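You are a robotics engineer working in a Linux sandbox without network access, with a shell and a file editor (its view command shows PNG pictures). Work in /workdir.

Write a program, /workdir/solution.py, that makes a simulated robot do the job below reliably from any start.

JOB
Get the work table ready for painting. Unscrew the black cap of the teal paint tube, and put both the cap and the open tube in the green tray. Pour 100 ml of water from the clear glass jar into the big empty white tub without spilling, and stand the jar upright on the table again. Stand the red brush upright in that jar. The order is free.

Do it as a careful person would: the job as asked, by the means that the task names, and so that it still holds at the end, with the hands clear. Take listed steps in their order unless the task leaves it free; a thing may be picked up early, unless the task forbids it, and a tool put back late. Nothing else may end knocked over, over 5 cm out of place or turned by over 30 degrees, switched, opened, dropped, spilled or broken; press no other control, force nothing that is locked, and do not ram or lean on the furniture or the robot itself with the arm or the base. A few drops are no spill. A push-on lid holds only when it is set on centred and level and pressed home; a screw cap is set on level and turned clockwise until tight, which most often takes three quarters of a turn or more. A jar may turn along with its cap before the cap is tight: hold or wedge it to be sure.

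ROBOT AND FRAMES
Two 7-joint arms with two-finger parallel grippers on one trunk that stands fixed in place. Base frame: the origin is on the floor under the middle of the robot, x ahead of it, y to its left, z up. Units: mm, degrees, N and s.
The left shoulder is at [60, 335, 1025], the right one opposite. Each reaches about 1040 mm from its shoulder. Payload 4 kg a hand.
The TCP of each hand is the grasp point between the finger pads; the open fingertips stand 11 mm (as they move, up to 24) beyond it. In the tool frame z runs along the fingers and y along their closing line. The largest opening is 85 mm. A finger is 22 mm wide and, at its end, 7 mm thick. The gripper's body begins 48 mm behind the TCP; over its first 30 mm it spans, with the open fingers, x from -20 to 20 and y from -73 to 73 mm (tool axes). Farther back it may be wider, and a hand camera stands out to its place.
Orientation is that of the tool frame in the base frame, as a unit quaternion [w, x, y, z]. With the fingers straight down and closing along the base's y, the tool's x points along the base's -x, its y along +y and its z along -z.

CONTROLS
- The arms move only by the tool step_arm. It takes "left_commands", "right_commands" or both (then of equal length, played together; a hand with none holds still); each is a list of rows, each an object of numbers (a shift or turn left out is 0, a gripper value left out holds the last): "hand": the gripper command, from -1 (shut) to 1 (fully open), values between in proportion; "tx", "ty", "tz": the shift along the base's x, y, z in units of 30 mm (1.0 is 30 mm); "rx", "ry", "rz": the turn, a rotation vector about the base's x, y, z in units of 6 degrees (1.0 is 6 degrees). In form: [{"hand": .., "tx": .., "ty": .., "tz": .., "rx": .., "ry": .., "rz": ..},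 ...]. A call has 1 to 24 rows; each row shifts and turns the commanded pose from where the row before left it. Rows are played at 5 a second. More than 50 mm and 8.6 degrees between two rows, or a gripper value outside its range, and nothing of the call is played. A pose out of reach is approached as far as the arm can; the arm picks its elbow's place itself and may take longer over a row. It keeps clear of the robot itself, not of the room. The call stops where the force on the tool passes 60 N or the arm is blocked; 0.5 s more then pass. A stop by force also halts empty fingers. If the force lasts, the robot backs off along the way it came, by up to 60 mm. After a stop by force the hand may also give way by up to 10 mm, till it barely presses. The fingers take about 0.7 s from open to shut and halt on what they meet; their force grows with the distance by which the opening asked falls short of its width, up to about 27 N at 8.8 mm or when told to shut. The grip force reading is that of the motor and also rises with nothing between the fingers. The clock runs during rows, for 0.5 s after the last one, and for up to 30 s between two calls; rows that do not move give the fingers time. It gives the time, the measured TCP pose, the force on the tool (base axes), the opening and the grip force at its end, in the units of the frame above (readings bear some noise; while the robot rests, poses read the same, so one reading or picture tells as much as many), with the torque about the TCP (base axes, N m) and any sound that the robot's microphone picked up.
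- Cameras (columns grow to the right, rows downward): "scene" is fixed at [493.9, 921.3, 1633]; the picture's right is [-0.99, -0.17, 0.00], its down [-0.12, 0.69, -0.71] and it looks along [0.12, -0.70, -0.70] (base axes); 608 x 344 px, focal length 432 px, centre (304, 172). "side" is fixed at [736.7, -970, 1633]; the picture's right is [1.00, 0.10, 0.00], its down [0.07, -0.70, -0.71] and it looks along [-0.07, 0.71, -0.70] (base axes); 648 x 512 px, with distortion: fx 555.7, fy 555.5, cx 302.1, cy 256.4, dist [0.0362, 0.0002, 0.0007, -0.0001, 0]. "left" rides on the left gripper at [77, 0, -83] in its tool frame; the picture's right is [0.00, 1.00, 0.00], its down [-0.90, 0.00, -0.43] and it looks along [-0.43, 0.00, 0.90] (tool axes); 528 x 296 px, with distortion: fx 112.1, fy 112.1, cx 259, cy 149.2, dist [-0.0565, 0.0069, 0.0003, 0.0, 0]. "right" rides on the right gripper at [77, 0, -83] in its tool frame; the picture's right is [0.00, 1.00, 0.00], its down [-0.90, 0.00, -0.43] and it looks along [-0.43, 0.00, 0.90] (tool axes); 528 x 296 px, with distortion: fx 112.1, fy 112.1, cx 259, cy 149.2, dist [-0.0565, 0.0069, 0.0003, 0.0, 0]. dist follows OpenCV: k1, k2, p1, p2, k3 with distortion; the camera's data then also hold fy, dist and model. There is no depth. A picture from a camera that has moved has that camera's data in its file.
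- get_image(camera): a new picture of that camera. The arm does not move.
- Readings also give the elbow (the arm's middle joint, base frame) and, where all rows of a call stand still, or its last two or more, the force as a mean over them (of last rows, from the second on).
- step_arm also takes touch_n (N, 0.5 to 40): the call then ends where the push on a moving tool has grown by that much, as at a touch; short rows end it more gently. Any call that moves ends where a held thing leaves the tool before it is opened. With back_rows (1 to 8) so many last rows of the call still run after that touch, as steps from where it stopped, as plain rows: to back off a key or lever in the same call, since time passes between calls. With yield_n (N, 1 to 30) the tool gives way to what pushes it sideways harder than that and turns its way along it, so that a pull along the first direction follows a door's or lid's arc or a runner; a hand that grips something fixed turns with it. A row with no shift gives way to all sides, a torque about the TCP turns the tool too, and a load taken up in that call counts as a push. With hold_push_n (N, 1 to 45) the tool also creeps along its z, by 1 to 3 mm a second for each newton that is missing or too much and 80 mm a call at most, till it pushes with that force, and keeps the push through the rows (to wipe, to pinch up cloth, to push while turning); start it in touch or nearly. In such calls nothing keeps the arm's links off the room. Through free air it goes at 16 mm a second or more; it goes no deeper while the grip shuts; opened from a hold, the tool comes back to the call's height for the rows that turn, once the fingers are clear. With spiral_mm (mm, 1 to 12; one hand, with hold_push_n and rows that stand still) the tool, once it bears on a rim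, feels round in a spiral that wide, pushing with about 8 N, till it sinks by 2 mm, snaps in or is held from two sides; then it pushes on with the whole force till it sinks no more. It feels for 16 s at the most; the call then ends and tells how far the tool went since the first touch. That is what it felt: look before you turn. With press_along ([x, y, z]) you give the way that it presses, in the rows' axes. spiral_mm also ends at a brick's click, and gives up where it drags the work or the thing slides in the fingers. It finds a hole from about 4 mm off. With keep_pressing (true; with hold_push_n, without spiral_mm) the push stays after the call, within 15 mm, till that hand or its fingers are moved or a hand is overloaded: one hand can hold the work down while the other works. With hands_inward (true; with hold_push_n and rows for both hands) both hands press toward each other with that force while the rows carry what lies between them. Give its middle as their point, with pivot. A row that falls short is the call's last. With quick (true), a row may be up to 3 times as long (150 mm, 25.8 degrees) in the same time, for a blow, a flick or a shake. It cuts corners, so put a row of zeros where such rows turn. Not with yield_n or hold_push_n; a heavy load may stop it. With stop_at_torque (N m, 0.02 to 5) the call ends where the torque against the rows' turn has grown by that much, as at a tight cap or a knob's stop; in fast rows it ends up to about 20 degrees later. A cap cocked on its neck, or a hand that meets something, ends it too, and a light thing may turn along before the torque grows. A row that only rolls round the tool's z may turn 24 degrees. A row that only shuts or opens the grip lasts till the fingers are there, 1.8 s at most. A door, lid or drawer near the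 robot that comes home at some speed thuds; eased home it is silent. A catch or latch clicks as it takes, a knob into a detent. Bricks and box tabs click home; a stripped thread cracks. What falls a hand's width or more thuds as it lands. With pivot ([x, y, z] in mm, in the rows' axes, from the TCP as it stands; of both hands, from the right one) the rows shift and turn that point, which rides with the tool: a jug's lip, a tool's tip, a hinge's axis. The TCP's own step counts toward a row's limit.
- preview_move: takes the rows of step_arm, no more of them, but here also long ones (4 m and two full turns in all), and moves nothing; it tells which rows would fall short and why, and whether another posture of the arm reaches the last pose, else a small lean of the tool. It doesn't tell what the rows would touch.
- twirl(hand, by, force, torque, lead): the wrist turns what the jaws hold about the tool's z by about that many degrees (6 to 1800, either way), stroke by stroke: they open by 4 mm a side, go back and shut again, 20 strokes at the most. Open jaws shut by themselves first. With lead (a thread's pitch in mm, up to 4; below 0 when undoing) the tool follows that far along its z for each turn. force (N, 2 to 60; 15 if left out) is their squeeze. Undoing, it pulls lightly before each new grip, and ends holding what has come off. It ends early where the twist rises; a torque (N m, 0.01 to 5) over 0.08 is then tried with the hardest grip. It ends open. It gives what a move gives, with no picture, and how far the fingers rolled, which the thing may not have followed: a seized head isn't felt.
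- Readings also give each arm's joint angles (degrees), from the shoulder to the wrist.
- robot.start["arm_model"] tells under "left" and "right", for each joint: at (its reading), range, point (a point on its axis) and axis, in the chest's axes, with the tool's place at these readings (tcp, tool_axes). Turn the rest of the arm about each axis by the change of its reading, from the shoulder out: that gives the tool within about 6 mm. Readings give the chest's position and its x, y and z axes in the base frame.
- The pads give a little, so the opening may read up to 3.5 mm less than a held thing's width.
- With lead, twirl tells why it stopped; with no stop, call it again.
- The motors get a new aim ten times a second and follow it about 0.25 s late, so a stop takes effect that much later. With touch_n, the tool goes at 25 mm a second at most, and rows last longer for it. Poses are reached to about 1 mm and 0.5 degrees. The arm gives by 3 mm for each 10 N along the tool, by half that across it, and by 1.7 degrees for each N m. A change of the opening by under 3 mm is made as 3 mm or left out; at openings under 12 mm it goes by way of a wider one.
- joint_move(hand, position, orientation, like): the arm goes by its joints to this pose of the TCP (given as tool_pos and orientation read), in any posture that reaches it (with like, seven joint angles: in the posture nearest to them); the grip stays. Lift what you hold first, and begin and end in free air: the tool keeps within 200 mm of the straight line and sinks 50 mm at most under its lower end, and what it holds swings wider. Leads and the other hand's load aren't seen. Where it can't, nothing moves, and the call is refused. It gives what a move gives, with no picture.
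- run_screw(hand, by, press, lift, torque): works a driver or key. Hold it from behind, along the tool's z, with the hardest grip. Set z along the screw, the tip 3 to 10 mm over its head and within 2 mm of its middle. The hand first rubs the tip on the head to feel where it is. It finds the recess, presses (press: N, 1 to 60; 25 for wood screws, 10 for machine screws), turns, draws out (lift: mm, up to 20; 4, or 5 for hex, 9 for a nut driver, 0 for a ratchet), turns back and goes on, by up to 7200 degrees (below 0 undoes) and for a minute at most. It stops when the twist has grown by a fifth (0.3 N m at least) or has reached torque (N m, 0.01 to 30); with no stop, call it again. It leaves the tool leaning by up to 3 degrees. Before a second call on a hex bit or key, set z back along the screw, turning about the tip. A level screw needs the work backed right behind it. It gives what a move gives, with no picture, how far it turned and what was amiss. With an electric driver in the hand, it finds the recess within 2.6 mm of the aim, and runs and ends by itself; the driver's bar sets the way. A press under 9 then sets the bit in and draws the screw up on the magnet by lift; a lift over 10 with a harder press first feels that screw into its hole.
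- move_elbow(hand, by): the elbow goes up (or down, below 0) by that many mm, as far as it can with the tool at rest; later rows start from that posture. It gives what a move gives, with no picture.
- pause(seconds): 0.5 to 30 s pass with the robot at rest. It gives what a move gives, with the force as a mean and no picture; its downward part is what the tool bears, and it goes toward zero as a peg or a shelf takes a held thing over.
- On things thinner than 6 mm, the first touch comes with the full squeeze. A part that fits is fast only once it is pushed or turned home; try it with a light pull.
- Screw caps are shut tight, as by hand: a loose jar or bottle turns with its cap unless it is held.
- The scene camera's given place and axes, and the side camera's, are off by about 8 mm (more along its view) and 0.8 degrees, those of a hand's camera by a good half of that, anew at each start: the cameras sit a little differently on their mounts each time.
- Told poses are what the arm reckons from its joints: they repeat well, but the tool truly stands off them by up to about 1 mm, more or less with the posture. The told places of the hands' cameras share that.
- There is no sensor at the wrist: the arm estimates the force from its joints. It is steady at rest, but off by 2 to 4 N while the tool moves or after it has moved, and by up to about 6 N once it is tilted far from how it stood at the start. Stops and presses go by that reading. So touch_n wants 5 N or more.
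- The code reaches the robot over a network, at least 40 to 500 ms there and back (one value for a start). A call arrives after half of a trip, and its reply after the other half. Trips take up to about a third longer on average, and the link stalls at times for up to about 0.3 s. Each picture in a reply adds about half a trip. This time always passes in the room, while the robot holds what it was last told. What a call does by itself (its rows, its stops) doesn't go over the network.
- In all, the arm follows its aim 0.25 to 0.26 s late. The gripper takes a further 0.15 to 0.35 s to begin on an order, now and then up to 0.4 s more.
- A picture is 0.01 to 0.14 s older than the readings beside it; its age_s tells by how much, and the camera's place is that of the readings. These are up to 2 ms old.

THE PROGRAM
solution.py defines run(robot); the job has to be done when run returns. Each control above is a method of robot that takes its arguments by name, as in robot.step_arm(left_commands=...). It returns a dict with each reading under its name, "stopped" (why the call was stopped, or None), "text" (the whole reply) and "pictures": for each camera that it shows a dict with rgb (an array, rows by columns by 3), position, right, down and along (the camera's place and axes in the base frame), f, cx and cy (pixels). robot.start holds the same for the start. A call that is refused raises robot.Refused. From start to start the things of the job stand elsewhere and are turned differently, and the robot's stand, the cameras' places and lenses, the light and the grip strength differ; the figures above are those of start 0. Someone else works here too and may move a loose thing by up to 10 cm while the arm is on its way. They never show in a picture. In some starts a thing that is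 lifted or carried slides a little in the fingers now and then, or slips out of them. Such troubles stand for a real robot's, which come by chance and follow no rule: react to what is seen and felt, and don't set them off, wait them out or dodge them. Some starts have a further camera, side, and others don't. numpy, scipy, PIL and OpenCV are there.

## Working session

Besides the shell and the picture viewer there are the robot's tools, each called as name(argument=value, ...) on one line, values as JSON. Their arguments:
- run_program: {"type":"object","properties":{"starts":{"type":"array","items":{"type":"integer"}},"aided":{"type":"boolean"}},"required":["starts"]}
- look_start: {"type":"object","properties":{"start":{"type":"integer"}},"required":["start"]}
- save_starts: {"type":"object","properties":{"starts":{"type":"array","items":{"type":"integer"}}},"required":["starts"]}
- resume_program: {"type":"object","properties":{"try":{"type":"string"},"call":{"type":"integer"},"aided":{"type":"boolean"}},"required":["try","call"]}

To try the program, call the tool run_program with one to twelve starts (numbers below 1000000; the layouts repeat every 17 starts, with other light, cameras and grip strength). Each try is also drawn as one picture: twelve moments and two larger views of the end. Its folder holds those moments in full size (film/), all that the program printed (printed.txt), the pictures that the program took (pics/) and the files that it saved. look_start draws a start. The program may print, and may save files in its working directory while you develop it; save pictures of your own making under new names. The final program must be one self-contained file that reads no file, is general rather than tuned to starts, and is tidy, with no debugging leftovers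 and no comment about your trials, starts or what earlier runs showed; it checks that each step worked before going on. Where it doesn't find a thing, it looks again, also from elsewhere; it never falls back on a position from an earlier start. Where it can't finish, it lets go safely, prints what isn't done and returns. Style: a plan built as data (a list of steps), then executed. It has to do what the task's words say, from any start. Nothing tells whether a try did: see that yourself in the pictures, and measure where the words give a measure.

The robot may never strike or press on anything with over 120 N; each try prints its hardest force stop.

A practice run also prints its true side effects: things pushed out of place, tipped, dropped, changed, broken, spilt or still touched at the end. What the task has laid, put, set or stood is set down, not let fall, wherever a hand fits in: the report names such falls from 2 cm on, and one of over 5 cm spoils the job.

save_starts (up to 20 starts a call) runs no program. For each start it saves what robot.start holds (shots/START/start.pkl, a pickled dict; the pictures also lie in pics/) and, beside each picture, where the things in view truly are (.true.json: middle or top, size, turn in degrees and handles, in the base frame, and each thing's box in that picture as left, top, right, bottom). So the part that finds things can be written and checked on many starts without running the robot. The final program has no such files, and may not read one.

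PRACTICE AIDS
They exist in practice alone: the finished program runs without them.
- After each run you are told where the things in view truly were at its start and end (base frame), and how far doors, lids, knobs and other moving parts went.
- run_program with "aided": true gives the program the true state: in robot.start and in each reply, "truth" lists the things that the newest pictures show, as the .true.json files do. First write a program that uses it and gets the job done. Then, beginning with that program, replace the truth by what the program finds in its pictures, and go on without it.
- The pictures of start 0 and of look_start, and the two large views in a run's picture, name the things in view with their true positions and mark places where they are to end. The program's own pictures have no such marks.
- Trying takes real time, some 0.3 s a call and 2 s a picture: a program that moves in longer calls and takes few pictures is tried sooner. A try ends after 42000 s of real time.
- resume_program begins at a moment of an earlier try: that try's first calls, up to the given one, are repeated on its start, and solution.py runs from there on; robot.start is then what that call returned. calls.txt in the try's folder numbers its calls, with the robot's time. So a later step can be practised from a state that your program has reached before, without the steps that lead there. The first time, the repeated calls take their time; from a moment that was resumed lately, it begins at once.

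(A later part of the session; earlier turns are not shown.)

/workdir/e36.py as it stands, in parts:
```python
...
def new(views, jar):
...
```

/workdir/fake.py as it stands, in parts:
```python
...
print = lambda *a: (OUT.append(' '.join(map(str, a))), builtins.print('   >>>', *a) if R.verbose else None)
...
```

run_program(starts=[126,127,128,129,130,131,132,133,134,135,136,137], aided=false)

```text
start 126: the program ran to its end; ended at 191 s after 96 calls; force stops 0; side effects: none; picture: runs/017_start126/film.png
truly, at the start (base frame, mm): paint tube middle [537.0, -177.0, 754.0], turned 90.0 degrees; letter tray middle [730.0, -360.0, 757.0], turned 90.0 degrees; rinsing jar middle [408.0, 55.0, 790.0], turned 133.0 degrees; mixing tub middle [459.0, 375.0, 819.0], turned 107.0 degrees; work table top [750.0, -50.0, 740.0], turned 0.0 degrees; flat brush middle [821.0, 20.0, 855.0], turned 110.0 degrees; tube cap middle [590.0, -123.0, 760.0], turned 90.0 degrees; yellow paint pot lid middle [665.0, -130.0, 789.0], turned -90.0 degrees; yellow paint pot middle [665.0, -130.0, 766.0], turned -90.0 degrees
truly, at the end (base frame, mm): paint tube middle [733.0, -390.0, 758.0], turned 91.0 degrees; letter tray middle [730.0, -360.0, 757.0], turned 90.0 degrees; rinsing jar middle [444.0, 55.0, 790.0], turned 135.0 degrees; mixing tub middle [459.0, 375.0, 819.0], turned 107.0 degrees; work table top [750.0, -50.0, 740.0], turned 0.0 degrees; flat brush middle [476.0, 50.0, 851.0], turned 66.0 degrees; yellow paint pot lid middle [665.0, -130.0, 789.0], turned -90.0 degrees; yellow paint pot middle [665.0, -130.0, 766.0], turned -90.0 degrees; green paint pot lid middle [700.0, -38.0, 789.0], turned -90.0 degrees; gesso pot lid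 middle [660.0, 58.0, 789.0], turned -90.0 degrees; varnish pot lid middle [695.0, 160.0, 789.0], turned -90.0 degrees; tube cap middle [675.0, -273.0, 756.0], turned -119.0 degrees; green paint pot middle [700.0, -38.0, 766.0], turned -90.0 degrees; gesso pot middle [660.0, 58.0, 766.0], turned -90.0 degrees; varnish pot middle [695.0, 160.0, 766.0], turned -90.0 degrees; small spray bottle trigger middle [830.0, 224.0, 920.0], turned to -0.0 degrees (shut 0.0, open 20.0)
truly, parts that move: small spray bottle trigger turns from 0 (shut) to 20 (open) degrees: -0 at the start, -0 to -0 on the way, -0 at the end
The jar has given 96 ml.
The brush leans in the jar by 6 degrees.
The job is done.

start 127: the program ran to its end; ended at 261 s after 121 calls; force stops 0; side effects: spilled 93 ml or g; mixing tub was pushed out of place; something was spilt; picture: runs/017_start127/film.png
truly, at the start (base frame, mm): paint tube middle [587.0, -127.0, 754.0], turned 90.0 degrees; letter tray middle [780.0, -310.0, 757.0], turned 90.0 degrees; rinsing jar middle [450.0, 69.0, 790.0], turned 73.0 degrees; mixing tub middle [491.0, 415.0, 819.0], turned 115.0 degrees; work table top [800.0, 0.0, 740.0], turned 0.0 degrees; flat brush middle [871.0, 70.0, 855.0], turned 110.0 degrees; tube cap middle [640.0, -73.0, 760.0], turned 90.0 degrees; yellow paint pot lid middle [715.0, -80.0, 789.0], turned -90.0 degrees
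truly, at the end (base frame, mm): paint tube middle [778.0, -341.0, 758.0], turned 91.0 degrees; letter tray middle [780.0, -310.0, 757.0], turned 90.0 degrees; rinsing jar middle [455.0, 74.0, 790.0], turned 78.0 degrees; mixing tub middle [465.0, 210.0, 819.0], turned 12.0 degrees; work table top [800.0, 0.0, 740.0], turned 0.0 degrees; flat brush middle [479.0, 60.0, 835.0], turned 52.0 degrees; yellow paint pot lid middle [715.0, -80.0, 789.0], turned -90.0 degrees; yellow paint pot middle [715.0, -80.0, 766.0], turned -90.0 degrees; tube cap middle [722.0, -213.0, 756.0], turned -114.0 degrees; gesso pot lid middle [710.0, 108.0, 789.0], turned -90.0 degrees; green paint pot lid middle [750.0, 12.0, 789.0], turned -90.0 degrees; varnish pot lid middle [745.0, 210.0, 789.0], turned -90.0 degrees; gesso pot middle [710.0, 108.0, 766.0], turned -90.0 degrees; green paint pot middle [750.0, 12.0, 766.0], turned -90.0 degrees; varnish pot middle [745.0, 210.0, 766.0], turned -90.0 degrees; sponge middle [735.0, 320.0, 756.0]
truly, parts that move: small spray bottle trigger turns from 0 (shut) to 20 (open) degrees: -0 at the start, -0 to -0 on the way, -0 at the end
Setback in 'stand the jar on the table': the right hand fell short (stopped in row 17 (right hand): the arm was blocked; the commanded pose is now the measured one).
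The jar has given 167 ml.
Setback in 'make sure of the 100 ml': the tub has got 167 ml.
The brush leans in the jar by 34 degrees.
Not done: make sure of the 100 ml.

start 128: the program ran to its end; ended at 186 s after 96 calls; force stops 0; side effects: none; picture: runs/017_start128/film.png
truly, at the start (base frame, mm): paint tube middle [587.0, -177.0, 754.0], turned 90.0 degrees; letter tray middle [780.0, -360.0, 757.0], turned 90.0 degrees; rinsing jar middle [461.0, 20.0, 790.0], turned 23.0 degrees; mixing tub middle [540.0, 248.0, 819.0], turned -51.0 degrees; work table top [800.0, -50.0, 740.0], turned 0.0 degrees; flat brush middle [871.0, 20.0, 855.0], turned 110.0 degrees; gesso pot lid middle [710.0, 58.0, 789.0], turned -90.0 degrees; varnish pot lid middle [745.0, 160.0, 789.0], turned -90.0 degrees
truly, at the end (base frame, mm): paint tube middle [773.0, -389.0, 758.0], turned 88.0 degrees; letter tray middle [781.0, -361.0, 757.0], turned 90.0 degrees; rinsing jar middle [497.0, 20.0, 790.0], turned 24.0 degrees; mixing tub middle [540.0, 248.0, 819.0], turned -51.0 degrees; work table top [800.0, -50.0, 740.0], turned 0.0 degrees; flat brush middle [527.0, 7.0, 852.0], turned 55.0 degrees; yellow paint pot lid middle [715.0, -130.0, 789.0], turned -90.0 degrees; gesso pot lid middle [710.0, 58.0, 789.0], turned -90.0 degrees; yellow paint pot middle [715.0, -130.0, 766.0], turned -90.0 degrees; varnish pot lid middle [745.0, 160.0, 789.0], turned -90.0 degrees; tube cap middle [721.0, -278.0, 756.0], turned -127.0 degrees; gesso pot middle [710.0, 58.0, 766.0], turned -90.0 degrees; varnish pot middle [745.0, 160.0, 766.0], turned -90.0 degrees; green paint pot lid middle [750.0, -38.0, 789.0], turned -90.0 degrees; green paint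 pot middle [750.0, -38.0, 766.0], turned -90.0 degrees; small spray bottle trigger middle [880.0, 224.0, 920.0], turned to -0.0 degrees (shut 0.0, open 20.0)
truly, parts that move: small spray bottle trigger turns from 0 (shut) to 20 (open) degrees: -0 at the start, -0 to -0 on the way, -0 at the end
The jar has given 100 ml.
The brush leans in the jar by 15 degrees.
The job is done.

start 129: the program ran to its end; ended at 203 s after 96 calls; force stops 0; side effects: none; picture: runs/017_start129/film.png
truly, at the start (base frame, mm): paint tube middle [587.0, -127.0, 754.0], turned 90.0 degrees; letter tray middle [693.0, -433.0, 757.0], turned 18.0 degrees; rinsing jar middle [510.0, 12.0, 790.0], turned 94.0 degrees; mixing tub middle [489.0, 226.0, 819.0], turned -72.0 degrees; work table top [800.0, 0.0, 740.0], turned 0.0 degrees; flat brush middle [871.0, 70.0, 855.0], turned 110.0 degrees
truly, at the end (base frame, mm): paint tube middle [706.0, -456.0, 758.0], turned 74.0 degrees; letter tray middle [694.0, -434.0, 757.0], turned 18.0 degrees; rinsing jar middle [547.0, 13.0, 790.0], turned 94.0 degrees; mixing tub middle [489.0, 226.0, 819.0], turned -72.0 degrees; work table top [800.0, 0.0, 740.0], turned 0.0 degrees; flat brush middle [573.0, -7.0, 852.0], turned 49.0 degrees; gesso pot lid middle [710.0, 108.0, 789.0], turned -90.0 degrees; green paint pot lid middle [750.0, 12.0, 789.0], turned -90.0 degrees; yellow paint pot lid middle [715.0, -80.0, 789.0], turned -90.0 degrees; gesso pot middle [710.0, 108.0, 766.0], turned -90.0 degrees; varnish pot lid middle [745.0, 210.0, 789.0], turned -90.0 degrees; yellow paint pot middle [715.0, -80.0, 766.0], turned -90.0 degrees; green paint pot middle [750.0, 12.0, 766.0], turned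 -90.0 degrees; varnish pot middle [745.0, 210.0, 766.0], turned -90.0 degrees; tube cap middle [624.0, -399.0, 756.0], turned -160.0 degrees; brush pot middle [845.0, 60.0, 792.0], turned 0.0 degrees
truly, parts that move: small spray bottle trigger turns from 0 (shut) to 20 (open) degrees: -0 at the start, -0 to -0 on the way, -0 at the end
The jar has given 98 ml.
The brush leans in the jar by 8 degrees.
The job is done.

start 130: the program ran to its end; ended at 238 s after 99 calls; force stops 0; side effects: none; picture: runs/017_start130/film.png
truly, at the start (base frame, mm): paint tube middle [537.0, -177.0, 754.0], turned 90.0 degrees; letter tray middle [667.0, -410.0, 757.0], turned 2.0 degrees; rinsing jar middle [534.0, 36.0, 790.0], turned -72.0 degrees; mixing tub middle [491.0, 379.0, 819.0], turned 47.0 degrees; work table top [750.0, -50.0, 740.0], turned 0.0 degrees; flat brush middle [821.0, 20.0, 855.0], turned 110.0 degrees; tube cap middle [590.0, -123.0, 760.0], turned 90.0 degrees
truly, at the end (base frame, mm): paint tube middle [680.0, -424.0, 758.0], turned 75.0 degrees; letter tray middle [667.0, -410.0, 757.0], turned 2.0 degrees; rinsing jar middle [546.0, 37.0, 790.0], turned -72.0 degrees; mixing tub middle [491.0, 379.0, 819.0], turned 48.0 degrees; work table top [750.0, -50.0, 740.0], turned 0.0 degrees; flat brush middle [575.0, 23.0, 851.0], turned 68.0 degrees; yellow paint pot lid middle [665.0, -130.0, 789.0], turned -90.0 degrees; varnish pot lid middle [695.0, 160.0, 789.0], turned -90.0 degrees; gesso pot lid middle [660.0, 58.0, 789.0], turned -90.0 degrees; small spray bottle trigger middle [830.0, 224.0, 920.0], turned to -0.0 degrees (shut 0.0, open 20.0); yellow paint pot middle [665.0, -130.0, 766.0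], turned -90.0 degrees; varnish pot middle [695.0, 160.0, 766.0], turned -90.0 degrees; gesso pot middle [660.0, 58.0, 766.0], turned -90.0 degrees; green paint pot lid middle [700.0, -38.0, 789.0], turned -90.0 degrees; green paint pot middle [700.0, -38.0, 766.0], turned -90.0 degrees; brush pot middle [795.0, 10.0, 792.0], turned 0.0 degrees
truly, parts that move: small spray bottle trigger turns from 0 (shut) to 20 (open) degrees: -0 at the start, -0 to -0 on the way, -0 at the end
The tub has moved.
The jar has given 100 ml.
The brush leans in the jar by 10 degrees.
The job is done.

start 131: the program ran to its end; ended at 210 s after 96 calls; force stops 0; side effects: none; picture: runs/017_start131/film.png
truly, at the start (base frame, mm): paint tube middle [537.0, -127.0, 754.0], turned 90.0 degrees; letter tray middle [651.0, -392.0, 757.0], turned 19.0 degrees; rinsing jar middle [482.0, 45.0, 790.0], turned 32.0 degrees; mixing tub middle [481.0, 307.0, 819.0], turned 115.0 degrees; work table top [750.0, 0.0, 740.0], turned 0.0 degrees; flat brush middle [821.0, 70.0, 855.0], turned 110.0 degrees; tube cap middle [590.0, -73.0, 760.0], turned 90.0 degrees; yellow paint pot lid middle [665.0, -80.0, 789.0], turned -90.0 degrees
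truly, at the end (base frame, mm): paint tube middle [664.0, -419.0, 758.0], turned 73.0 degrees; letter tray middle [652.0, -393.0, 757.0], turned 19.0 degrees; rinsing jar middle [518.0, 46.0, 790.0], turned 32.0 degrees; mixing tub middle [481.0, 307.0, 819.0], turned 115.0 degrees; work table top [750.0, 0.0, 740.0], turned 0.0 degrees; flat brush middle [544.0, 26.0, 851.0], turned 57.0 degrees; yellow paint pot lid middle [665.0, -80.0, 789.0], turned -90.0 degrees; gesso pot lid middle [660.0, 108.0, 789.0], turned -90.0 degrees; varnish pot lid middle [695.0, 210.0, 789.0], turned -90.0 degrees; yellow paint pot middle [665.0, -80.0, 766.0], turned -90.0 degrees; gesso pot middle [660.0, 108.0, 766.0], turned -90.0 degrees; green paint pot lid middle [700.0, 12.0, 789.0], turned -90.0 degrees; varnish pot middle [695.0, 210.0, 766.0], turned -90.0 degrees; small spray bottle trigger middle [830.0, 274.0, 920.0], turned to -0.0 degrees (shut 0.0, open 20.0); green paint pot middle [700.0, 12.0, 766.0], turned -90.0 degrees; tube cap middle [585.0, -349.0, 756.0], turned -126.0 degrees
truly, parts that move: small spray bottle trigger turns from 0 (shut) to 20 (open) degrees: -0 at the start, -0 to -0 on the way, -0 at the end
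The jar has given 100 ml.
The brush leans in the jar by 13 degrees.
The job is done.

start 132: the program ran to its end; ended at 186 s after 96 calls; force stops 0; side effects: none; picture: runs/017_start132/film.png
truly, at the start (base frame, mm): paint tube middle [587.0, -127.0, 754.0], turned 90.0 degrees; letter tray middle [565.0, -391.0, 757.0], turned 13.0 degrees; rinsing jar middle [443.0, -92.0, 790.0], turned 115.0 degrees; mixing tub middle [505.0, 253.0, 819.0], turned 87.0 degrees; work table top [800.0, 0.0, 740.0], turned 0.0 degrees; flat brush middle [871.0, 70.0, 855.0], turned 110.0 degrees
truly, at the end (base frame, mm): paint tube middle [567.0, -419.0, 758.0], turned 76.0 degrees; letter tray middle [566.0, -392.0, 757.0], turned 13.0 degrees; rinsing jar middle [479.0, -92.0, 790.0], turned 115.0 degrees; mixing tub middle [505.0, 253.0, 819.0], turned 87.0 degrees; work table top [800.0, 0.0, 740.0], turned 0.0 degrees; flat brush middle [508.0, -107.0, 852.0], turned 62.0 degrees; tube cap middle [504.0, -342.0, 756.0], turned -125.0 degrees; yellow paint pot lid middle [715.0, -80.0, 789.0], turned -90.0 degrees; green paint pot lid middle [750.0, 12.0, 789.0], turned -90.0 degrees; gesso pot lid middle [710.0, 108.0, 789.0], turned -90.0 degrees; yellow paint pot middle [715.0, -80.0, 766.0], turned -90.0 degrees; green paint pot middle [750.0, 12.0, 766.0], turned -90.0 degrees; gesso pot middle [710.0, 108.0, 766.0], turned -90.0 degrees; varnish pot lid middle [745.0, 210.0, 789.0], turned -90.0 degrees; brush pot middle [845.0, 60.0, 792.0], turned 0.0 degrees; varnish pot middle [745.0, 210.0, 766.0], turned -90.0 degrees
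truly, parts that move: small spray bottle trigger turns from 0 (shut) to 20 (open) degrees: -0 at the start, -0 to -0 on the way, -0 at the end
The jar has given 104 ml.
The brush leans in the jar by 6 degrees.
The job is done.

start 133: the program ran to its end; ended at 203 s after 96 calls; force stops 0; side effects: none; picture: runs/017_start133/film.png
truly, at the start (base frame, mm): paint tube middle [587.0, -77.0, 754.0], turned 90.0 degrees; letter tray middle [734.0, -356.0, 757.0], turned -90.0 degrees; rinsing jar middle [447.0, 158.0, 790.0], turned 37.0 degrees; mixing tub middle [502.0, 377.0, 819.0], turned 155.0 degrees; work table top [800.0, 50.0, 740.0], turned 0.0 degrees; flat brush middle [871.0, 120.0, 855.0], turned 110.0 degrees
truly, at the end (base frame, mm): paint tube middle [730.0, -386.0, 758.0], turned 88.0 degrees; letter tray middle [735.0, -357.0, 757.0], turned -90.0 degrees; rinsing jar middle [481.0, 159.0, 790.0], turned 38.0 degrees; mixing tub middle [502.0, 377.0, 819.0], turned 155.0 degrees; work table top [800.0, 50.0, 740.0], turned 0.0 degrees; flat brush middle [508.0, 138.0, 851.0], turned 56.0 degrees; yellow paint pot lid middle [715.0, -30.0, 789.0], turned -90.0 degrees; yellow paint pot middle [715.0, -30.0, 766.0], turned -90.0 degrees; gesso pot lid middle [710.0, 158.0, 789.0], turned -90.0 degrees; varnish pot lid middle [745.0, 260.0, 789.0], turned -90.0 degrees; gesso pot middle [710.0, 158.0, 766.0], turned -90.0 degrees; tube cap middle [678.0, -267.0, 756.0], turned -117.0 degrees; green paint pot lid middle [750.0, 62.0, 789.0], turned -90.0 degrees; varnish pot middle [745.0, 260.0, 766.0], turned -90.0 degrees; green paint pot middle [750.0, 62.0, 766.0], turned -90.0 degrees; sponge middle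 [735.0, 370.0, 756.0]
truly, parts that move: small spray bottle trigger turns from 0 (shut) to 20 (open) degrees: -0 at the start, -0 to -0 on the way, -0 at the end; softbox switch turns from -9 (shut) to 9 (open) degrees: 9 at the start, 9 to 9 on the way, 9 at the end
The jar has given 100 ml.
The brush leans in the jar by 11 degrees.
The job is done.

start 134: the program ran to its end; ended at 198 s after 96 calls; force stops 0; side effects: none; picture: runs/017_start134/film.png
truly, at the start (base frame, mm): paint tube middle [587.0, -127.0, 754.0], turned 90.0 degrees; letter tray middle [763.0, -375.0, 757.0], turned -87.0 degrees; rinsing jar middle [491.0, 35.0, 790.0], turned 14.0 degrees; mixing tub middle [505.0, 364.0, 819.0], turned -9.0 degrees; work table top [800.0, 0.0, 740.0], turned 0.0 degrees; flat brush middle [871.0, 70.0, 855.0], turned 110.0 degrees
truly, at the end (base frame, mm): paint tube middle [764.0, -402.0, 758.0], turned 90.0 degrees; letter tray middle [763.0, -375.0, 757.0], turned -87.0 degrees; rinsing jar middle [528.0, 35.0, 790.0], turned 19.0 degrees; mixing tub middle [505.0, 364.0, 819.0], turned -9.0 degrees; work table top [800.0, 0.0, 740.0], turned 0.0 degrees; flat brush middle [557.0, 21.0, 852.0], turned 61.0 degrees; gesso pot lid middle [710.0, 108.0, 789.0], turned -90.0 degrees; yellow paint pot lid middle [715.0, -80.0, 789.0], turned -90.0 degrees; gesso pot middle [710.0, 108.0, 766.0], turned -90.0 degrees; varnish pot lid middle [745.0, 210.0, 789.0], turned -90.0 degrees; green paint pot lid middle [750.0, 12.0, 789.0], turned -90.0 degrees; yellow paint pot middle [715.0, -80.0, 766.0], turned -90.0 degrees; tube cap middle [712.0, -296.0, 756.0], turned -101.0 degrees; varnish pot middle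 [745.0, 210.0, 766.0], turned -90.0 degrees; green paint pot middle [750.0, 12.0, 766.0], turned -90.0 degrees; small spray bottle trigger middle [880.0, 274.0, 920.0], turned to -0.0 degrees (shut 0.0, open 20.0)
truly, parts that move: small spray bottle trigger turns from 0 (shut) to 20 (open) degrees: -0 at the start, -0 to -0 on the way, -0 at the end
The jar has given 100 ml.
The brush leans in the jar by 6 degrees.
The job is done.

start 135: the program ran to its end; ended at 350 s after 179 calls; force stops 0; side effects: green tray was pushed out of place; picture: runs/017_start135/film.png
truly, at the start (base frame, mm): paint tube middle [587.0, -77.0, 754.0], turned 90.0 degrees; letter tray middle [679.0, -382.0, 757.0], turned -91.0 degrees; rinsing jar middle [552.0, 233.0, 790.0], turned 118.0 degrees; mixing tub middle [496.0, 474.0, 819.0], turned -39.0 degrees; work table top [800.0, 50.0, 740.0], turned 0.0 degrees; flat brush middle [871.0, 120.0, 855.0], turned 110.0 degrees; gesso pot lid middle [710.0, 158.0, 789.0], turned -90.0 degrees
truly, at the end (base frame, mm): paint tube middle [507.0, -447.0, 758.0], turned 158.0 degrees; letter tray middle [569.0, -358.0, 757.0], turned -74.0 degrees; rinsing jar middle [588.0, 233.0, 790.0], turned 116.0 degrees; mixing tub middle [496.0, 474.0, 819.0], turned -39.0 degrees; work table top [800.0, 50.0, 740.0], turned 0.0 degrees; flat brush middle [615.0, 214.0, 852.0], turned 53.0 degrees; yellow paint pot lid middle [715.0, -30.0, 789.0], turned -90.0 degrees; tube cap middle [514.0, -197.0, 759.0], turned -72.0 degrees; yellow paint pot middle [715.0, -30.0, 766.0], turned -90.0 degrees; green paint pot lid middle [750.0, 62.0, 789.0], turned -90.0 degrees; green paint pot middle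 [750.0, 62.0, 766.0], turned -90.0 degrees; gesso pot lid middle [710.0, 158.0, 789.0], turned -90.0 degrees; varnish pot lid middle [745.0, 260.0, 789.0], turned -90.0 degrees; gesso pot middle [710.0, 158.0, 766.0], turned -90.0 degrees; sponge middle [735.0, 370.0, 756.0]; varnish pot middle [745.0, 260.0, 766.0], turned -90.0 degrees
truly, parts that move: small spray bottle trigger turns from 0 (shut) to 20 (open) degrees: -0 at the start, -0 to -0 on the way, -0 at the end; softbox switch turns from -9 (shut) to 9 (open) degrees: 9 at the start, 9 to 9 on the way, 9 at the end
Setback in 'unscrew the cap': the left hand fell short (stopped in row 7 (left hand): the held thing left the tool; the commanded pose is now the measured one).
The cap is out of the left hand.
The tray has moved.
The tray has moved.
The tray has moved.
The tray has moved.
Setback in 'put the cap in the tray': the tray does not stay in one place.
Setback in 'put the cap in the tray': the tray has not been found.
Setback in 'put the cap in the tray': the tray has not been found.
Setback in 'put the cap in the tray': the tray has not been found.
The jar has given 106 ml.
The brush leans in the jar by 9 degrees.
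Not done: put the cap in the tray.

start 136: the program ran to its end; ended at 188 s after 96 calls; force stops 0; side effects: none; picture: runs/017_start136/film.png
truly, at the start (base frame, mm): paint tube middle [637.0, -127.0, 754.0], turned 90.0 degrees; letter tray middle [830.0, -310.0, 757.0], turned 90.0 degrees; rinsing jar middle [639.0, 29.0, 790.0], turned 139.0 degrees; mixing tub middle [586.0, 449.0, 819.0], turned -42.0 degrees; work table top [850.0, 0.0, 740.0], turned 0.0 degrees; flat brush middle [921.0, 70.0, 855.0], turned 110.0 degrees
truly, at the end (base frame, mm): paint tube middle [823.0, -358.0, 758.0], turned 76.0 degrees; letter tray middle [830.0, -310.0, 757.0], turned 90.0 degrees; rinsing jar middle [676.0, 29.0, 790.0], turned 139.0 degrees; mixing tub middle [586.0, 449.0, 819.0], turned -42.0 degrees; work table top [850.0, 0.0, 740.0], turned 0.0 degrees; flat brush middle [704.0, 13.0, 851.0], turned 64.0 degrees; yellow paint pot lid middle [765.0, -80.0, 789.0], turned -90.0 degrees; gesso pot lid middle [760.0, 108.0, 789.0], turned -90.0 degrees; tube cap middle [776.0, -237.0, 756.0], turned -91.0 degrees; yellow paint pot middle [765.0, -80.0, 766.0], turned -90.0 degrees; gesso pot middle [760.0, 108.0, 766.0], turned -90.0 degrees; varnish pot lid middle [795.0, 210.0, 789.0], turned -90.0 degrees; green paint pot lid middle [800.0, 12.0, 789.0], turned -90.0 degrees; varnish pot middle [795.0, 210.0, 766.0], turned -90.0 degrees; green paint pot middle [800.0, 12.0, 766.0], turned -90.0 degrees; sponge middle [785.0, 320.0, 756.0]
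truly, parts that move: small spray bottle trigger turns from 0 (shut) to 20 (open) degrees: -0 at the start, -0 to -0 on the way, -0 at the end
The jar has given 99 ml.
The brush leans in the jar by 9 degrees.
The job is done.

start 137: the program ran to its end; ended at 179 s after 96 calls; force stops 0; side effects: none; picture: runs/017_start137/film.png
truly, at the start (base frame, mm): paint tube middle [587.0, -127.0, 754.0], turned 90.0 degrees; letter tray middle [780.0, -310.0, 757.0], turned 90.0 degrees; rinsing jar middle [586.0, 105.0, 790.0], turned 121.0 degrees; mixing tub middle [549.0, 371.0, 819.0], turned -61.0 degrees; work table top [800.0, 0.0, 740.0], turned 0.0 degrees; flat brush middle [871.0, 70.0, 855.0], turned 110.0 degrees
truly, at the end (base frame, mm): paint tube middle [778.0, -342.0, 758.0], turned 91.0 degrees; letter tray middle [780.0, -310.0, 757.0], turned 90.0 degrees; rinsing jar middle [598.0, 104.0, 790.0], turned 119.0 degrees; mixing tub middle [549.0, 371.0, 819.0], turned -61.0 degrees; work table top [800.0, 0.0, 740.0], turned 0.0 degrees; flat brush middle [628.0, 91.0, 851.0], turned 66.0 degrees; yellow paint pot lid middle [715.0, -80.0, 789.0], turned -90.0 degrees; yellow paint pot middle [715.0, -80.0, 766.0], turned -90.0 degrees; green paint pot lid middle [750.0, 12.0, 789.0], turned -90.0 degrees; tube cap middle [724.0, -217.0, 756.0], turned -110.0 degrees; green paint pot middle [750.0, 12.0, 766.0], turned -90.0 degrees; gesso pot lid middle [710.0, 108.0, 789.0], turned -90.0 degrees; gesso pot middle [710.0, 108.0, 766.0], turned -90.0 degrees; varnish pot lid middle [745.0, 210.0, 789.0], turned -90.0 degrees; varnish pot middle [745.0, 210.0, 766.0], turned -90.0 degrees; brush pot middle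 [845.0, 60.0, 792.0], turned 0.0 degrees
truly, parts that move: small spray bottle trigger turns from 0 (shut) to 20 (open) degrees: -0 at the start, -0 to -0 on the way, -0 at the end
The jar has given 100 ml.
The brush leans in the jar by 7 degrees.
The job is done.
```

View /workdir/runs/017_start127/film.png

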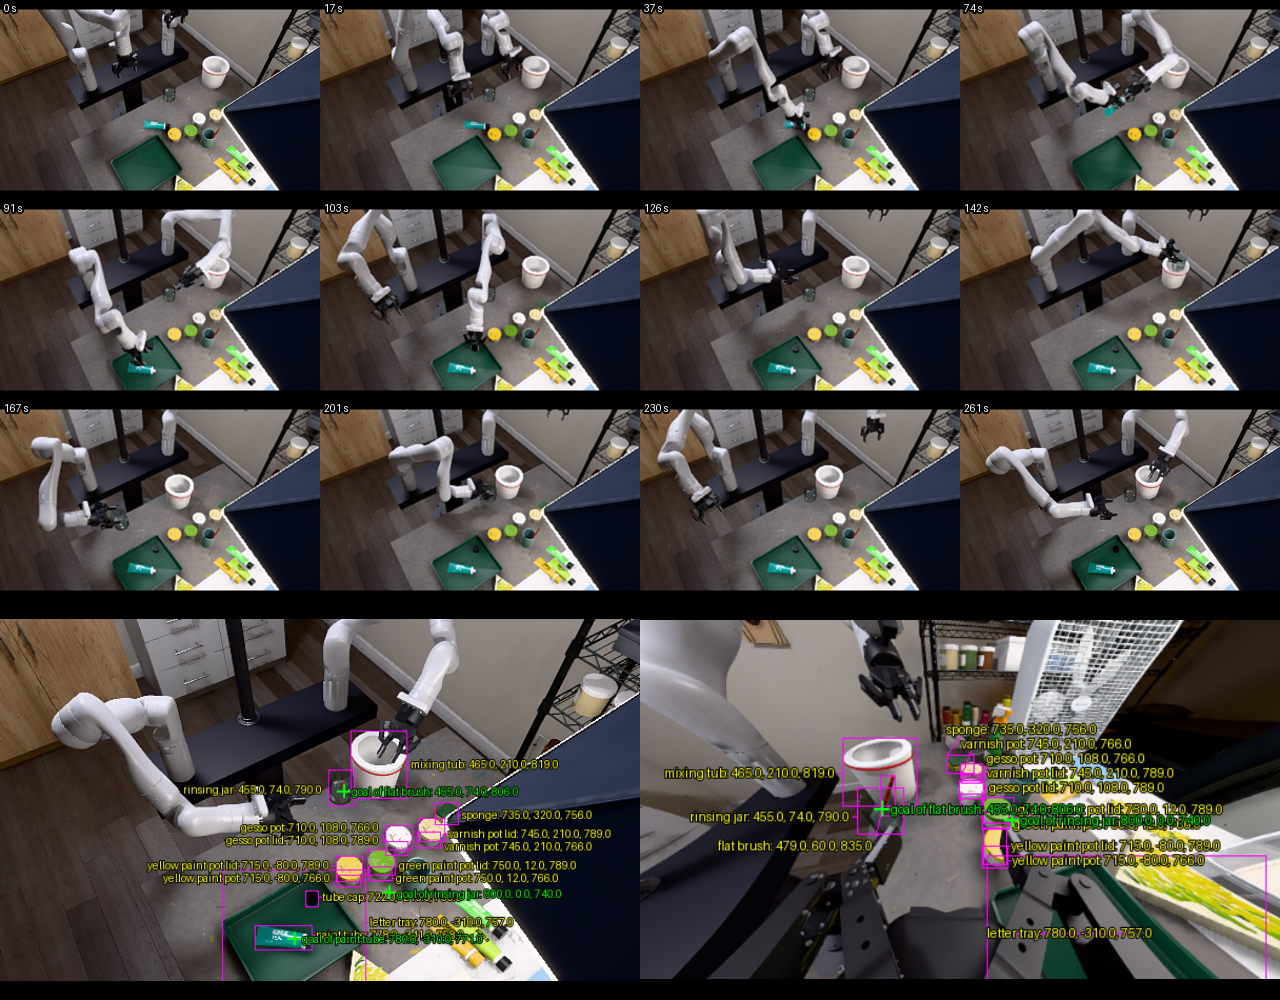

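```bash
cd /workdir; ls runs/017_start127 runs/017_start127/film; ls runs/017_start127/pics | grep png | tr '\n' ' '; echo; sed -n 48,100p runs/017_start127/calls.txt | cut -c1-220
```

```text
runs/017_start127:
calls.txt
film
film.png
pics
printed.txt
solution.py

runs/017_start127/film:
00_0s.png
01_17s.png
02_37s.png
03_74s.png
04_91s.png
05_103s.png
06_126s.png
07_142s.png
08_167s.png
09_201s.png
10_230s.png
11_261s.png
000_left.png 000_right.png 000_scene.png 000_side.png 005_left.png 006_right.png 008_left.png 009_right.png 012_left.png 013_right.png 016_left.png 017_right.png 020_right.png 022_right.png 028_left.png 029_right.png 032_left.png 033_right.png 042_right.png 049_right.png 053_left.png 054_right.png 060_left.png 061_right.png 070_right.png 072_right.png 074_right.png 077_right.png 082_right.png 083_left.png 097_left.png 100_left.png 102_left.png 114_right.png 116_right.png 129_left.png 130_right.png 132_left.png 133_right.png 139_right.png 146_left.png 147_right.png 149_left.png 
48 106.9 s get_image
49 112.1 s step_arm
50 117.0 s joint_move
51 118.1 s step_arm
52 125.7 s joint_move
53 127.2 s step_arm
54 127.3 s get_image
55 129.0 s step_arm
56 129.2 s get_image
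57 131.8 s step_arm
58 131.9 s get_image
59 134.1 s step_arm
60 134.3 s get_image
61 136.0 s step_arm
62 137.8 s step_arm
63 142.1 s step_arm
64 142.2 s get_image
65 142.5 s get_image
66 145.0 s step_arm
67 149.9 s step_arm
68 154.5 s step_arm
69 156.2 s pause
70 158.2 s step_arm
71 160.1 s step_arm
72 162.2 s step_arm
73 166.7 s step_arm
74 173.7 s joint_move
75 174.8 s step_arm
76 175.0 s get_image
77 177.6 s step_arm
78 177.8 s get_image
79 179.9 s step_arm
80 180.1 s get_image
81 186.2 s step_arm
82 189.8 s joint_move
83 195.2 s step_arm
84 196.6 s step_arm
85 197.8 s step_arm
86 199.6 s step_arm
87 201.0 s step_arm
88 202.3 s step_arm
89 204.2 s step_arm
90 204.4 s get_image
91 206.3 s step_arm
92 206.6 s get_image
93 208.4 s pause
94 210.5 s step_arm
95 212.2 s step_arm
96 216.0 s joint_move
97 217.7 s pause
98 218.6 s step_arm
99 221.9 s step_arm
100 229.6 s joint_move
```

```bash
cd /workdir && python3 - <<'E'
from PIL import Image
d='runs/017_start127/'
a=[Image.open(d+'pics/'+n).convert('RGB') for n in ('077_right.png','082_right.png','083_left.png','097_left.png')]
f=Image.open(d+'film/07_142s.png').convert('RGB'); print(f.size)
g=Image.open(d+'film/08_167s.png').convert('RGB')
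W=Image.new('RGB',(1400,1150))
for k,i in enumerate(a): W.paste(i.resize((700,392),Image.LANCZOS),(700*(k%2),392*(k//2)))
w,h=f.size
W.paste(f.crop((w*0.3,0,w*0.9,h*0.55)).resize((700,362),Image.LANCZOS),(0,784)); W.paste(g.crop((w*0.1,h*.15,w*0.7,h*0.7)).resize((700,362),Image.LANCZOS),(700,784))
W.save('v/a.png')
E
cat runs/017_start127/printed.txt; cat runs/017_start127/pics/082_right.json; ls runs/017_start127/pics | grep -v png | head -5; grep -n "def \|^class" fake.py kin.py
```

```text
(640, 400)
Setback in 'stand the jar on the table': the right hand fell short (stopped in row 17 (right hand): the arm was blocked; the commanded pose is now the measured one).
The jar has given 167 ml.
Setback in 'make sure of the 100 ml': the tub has got 167 ml.
The brush leans in the jar by 34 degrees.
Not done: make sure of the 100 ml.
{"position": [487.6, 349.9, 1107.1], "right": [0.8676, -0.4971, 0.007], "down": [-0.3495, -0.6199, -0.7026], "along": [0.3536, 0.6072, -0.7116], "f": 112.1, "cx": 259.0, "cy": 149.2, "fy": 112.1, "dist": [-0.0565, 0.0069, 0.0003, 0.0, 0], "model": "radial", "age_s": 0.027}000_left.json
000_right.json
000_scene.json
000_side.json
005_left.json
fake.py:8:def seg(a, b, n): return a + (b - a) * np.linspace(0, 1, n)[:, None]
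fake.py:9:class Fake:
fake.py:11:    def __init__(s, lay, verbose=False, events=None):
fake.py:23:    def pose(s, h): return Pose(*K[h].fk(s.q[h])[:2])
fake.py:24:    def read(s, stopped=None, text=''):
fake.py:29:    def who(s):
fake.py:35:    def parts(s):
fake.py:46:    def points(s, h):
fake.py:51:    def load_points(s, h):
fake.py:58:    def note(s, key, v):
fake.py:60:    def check(s, hands):
fake.py:75:    def fingers(s, h, w):
fake.py:87:    def floor(s, p): return TRAY_FLOOR if inside(s.o['tray'], p) > 0 else TABLE
fake.py:88:    def done(s, what, hands, stopped=None, text=''):
fake.py:97:    def step_arm(s, touch_n=None, **c):
fake.py:116:    def joint_move(s, hand, position, orientation, like):
fake.py:126:    def twirl(s, hand, **k):
fake.py:131:    def pause(s, seconds): s.t += seconds; return s.done('pause', [])
fake.py:132:def slip(hand, dx=(0, 0), heading=None):
fake.py:133:    def f(s):
fake.py:138:def slide(hand, by):
fake.py:139:    def g(s): n, h = s.held[hand]; s.held[hand] = (n, h._replace(place=h.place - by * h.axis)); s.load_points(hand)
fake.py:140:    def f(s): s.events[('', 0)] = g
fake.py:142:def slump(s): j = s.o['jar'].place; a = level(-60, 56); s.o['brush'] = Thing(j + 7 * UP - 28 * level(-60) + 216 * a, a)
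fake.py:143:def push(name, dx):
fake.py:144:    def f(s): s.o[name] = s.o[name]._replace(place=s.o[name].place + [*dx, 0])
fake.py:150:def _find(self, name, views, known=None): return R.o.get(name)
fake.py:156:def _close(self, hand, name, *a, **k): R.target = {**R.target, hand: name}; return _close0(self, hand, name, *a, **k)
fake.py:160:def _tip(self, track):
fake.py:166:def sim(lay, verbose=False, events=None, limit=8):
kin.py:2:class Kin:
kin.py:3:    def __init__(s,start,h):
kin.py:7:    def fk(s,q):
kin.py:14:    def ik(s,p,R,q0,it=100,pref=None):
kin.py:31:    def path(h,wps,q):
```

View /workdir/v/a.png

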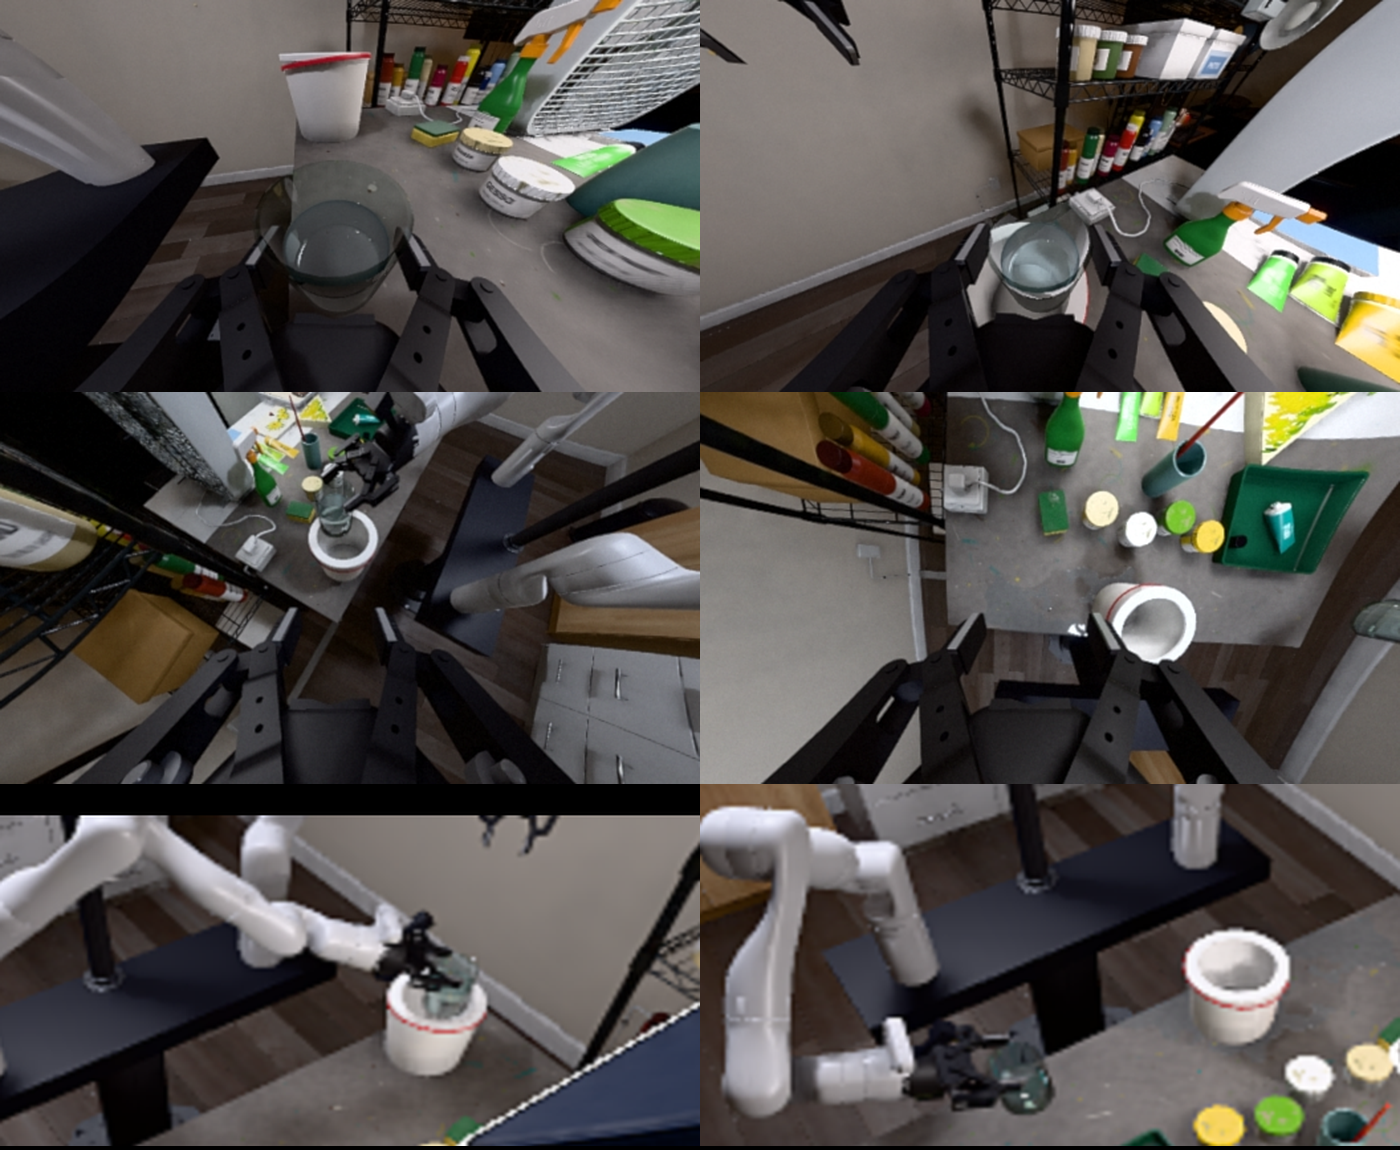

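```bash
cd /workdir && python3 - <<'E'
from PIL import Image
W=Image.new('RGB',(1500,1000))
for k,s in enumerate((127,126,128)):
    d=f'runs/017_start{s}/pics/'
    W.paste(Image.open(d+'082_right.png').convert('RGB').crop((170,100,350,280)).resize((500,500),Image.LANCZOS),(500*k,0))
    i=Image.open(d+'083_left.png').convert('RGB')
    W.paste(i.crop((200,10,370,180)).resize((500,500),Image.LANCZOS),(500*k,500))
W.save('v/a.png')
E
for s in 127 126 128; do cat runs/017_start$s/pics/082_right.json | cut -c1-160; echo; cat runs/017_start$s/pics/077_right.json | cut -c1-160; echo; done; sed -n 60,68p runs/017_start126/calls.txt; cat data.py
```

```text
{"position": [487.6, 349.9, 1107.1], "right": [0.8676, -0.4971, 0.007], "down": [-0.3495, -0.6199, -0.7026], "along": [0.3536, 0.6072, -0.7116], "f": 112.1, "cx

{"position": [441.1, 14.3, 899.8], "right": [0.9767, -0.2146, -0.0025], "down": [-0.155, -0.6971, -0.7], "along": [0.1485, 0.6841, -0.7141], "f": 112.1, "cx": 2





60 133.4 s get_image
61 134.9 s step_arm
62 136.8 s step_arm
63 141.3 s step_arm
64 141.4 s get_image
65 141.6 s get_image
66 143.8 s step_arm
67 148.6 s step_arm
68 152.6 s step_arm
from dev import *
NAMES = {'letter tray':'tray','mixing tub':'tub','paint tube':'tube','rinsing jar':'jar','flat brush':'brush','tube cap':'cap'}
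class Group: pass
def all_runs(pats=('008','009','010','011','012','013','014','015','016','017','018','019','02')):
    return [r for p in pats for r in sorted(glob.glob(f'/workdir/runs/{p}*')) if os.path.exists(r+'/mounts.pk')]
def groups(run, want=None):
    """consecutive pictures; look_round pictures of one survey are merged"""
    m=pickle.load(open(run+'/mounts.pk','rb')); out=[]; T={}; last=-9
    for f in sorted(glob.glob(run+'/p[0-9]*.pkl')):
        n=int(os.path.basename(f)[1:-4]); d=pickle.load(open(f,'rb'))
        for t in d.get('truth') or []:
            if not (t['name']=='paint tube' and t['centre'][0]>930 and t['centre'][1]>-150): T[NAMES.get(t['name'],t['name'])]=t
        who=d['who'].replace('_call2<','').replace('look<','').split('<')[0]
        if '010_' in run: who='look_round' if n<15 else {16:'close_in',18:'close_in',23:'see_held_tube',24:'see_held_tube',26:'see_held_tube',27:'see_held_tube'}.get(n,'other')
        if not(out and out[-1].who==who and (n==last+1 or who=='look_round' and n<=last+3)):
            g=Group(); g.who=who; g.ns=[]; g.ds=[]; g.run=run; g.mounts=m; g.tag=os.path.basename(run).replace('_start','/')+':%d'%n; g.first=not out
            g.things={k:Thing(*v) for k,v in d.get('things',{}).items()}; g.loads={h:(l[0],Thing(*l[1])) for h,l in d.get('loads',{}).items()}; out.append(g)
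        g=out[-1]; g.ns.append(n); g.ds.append(d); g.T=dict(T); last=n
    first=out[0]; first.cams={h:Camera(m[h]) for h in HANDS}; vs=views(first)[:8]
    cams={h:Camera(m[h],colour_cast([v for v in vs if v.hand==h])) for h in HANDS}
    for g in out: g.cams=cams
    out=[g for g in out if want is None or g.who in want]
    for g in out:
        g.read=g.ds[-1]['read']
        g.pose={h:Pose(np.array(g.read[h+'_tool_pos'],float),Rotation.from_quat(np.roll(g.read[h+'_orientation'],-1)).as_matrix()) for h in HANDS}
    return out
def views(g):
    vs=[]
    for d in g.ds:
        rd=d['read']; pos=np.array(d['pic']['position'])
        h=min(HANDS,key=lambda h:np.linalg.norm(pos-rd[h+'_tool_pos']))
        vs.append(View(h,d['pic'],g.cams[h],rd[h+'_gripper_width']))
    return vs
def c(g,n): return np.array(g.T[n]['centre'],float)
  File "<stdin>", line 5, in <module>
    fp = builtins.open(filename, "rb")
FileNotFoundError: [Errno 2] No such file or directory: 'runs/017_start126/pics/082_right.png'
cat: runs/017_start126/pics/082_right.json: No such file or directory
cat: runs/017_start126/pics/077_right.json: No such file or directory
cat: runs/017_start128/pics/082_right.json: No such file or directory
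cat: runs/017_start128/pics/077_right.json: No such file or directory
```

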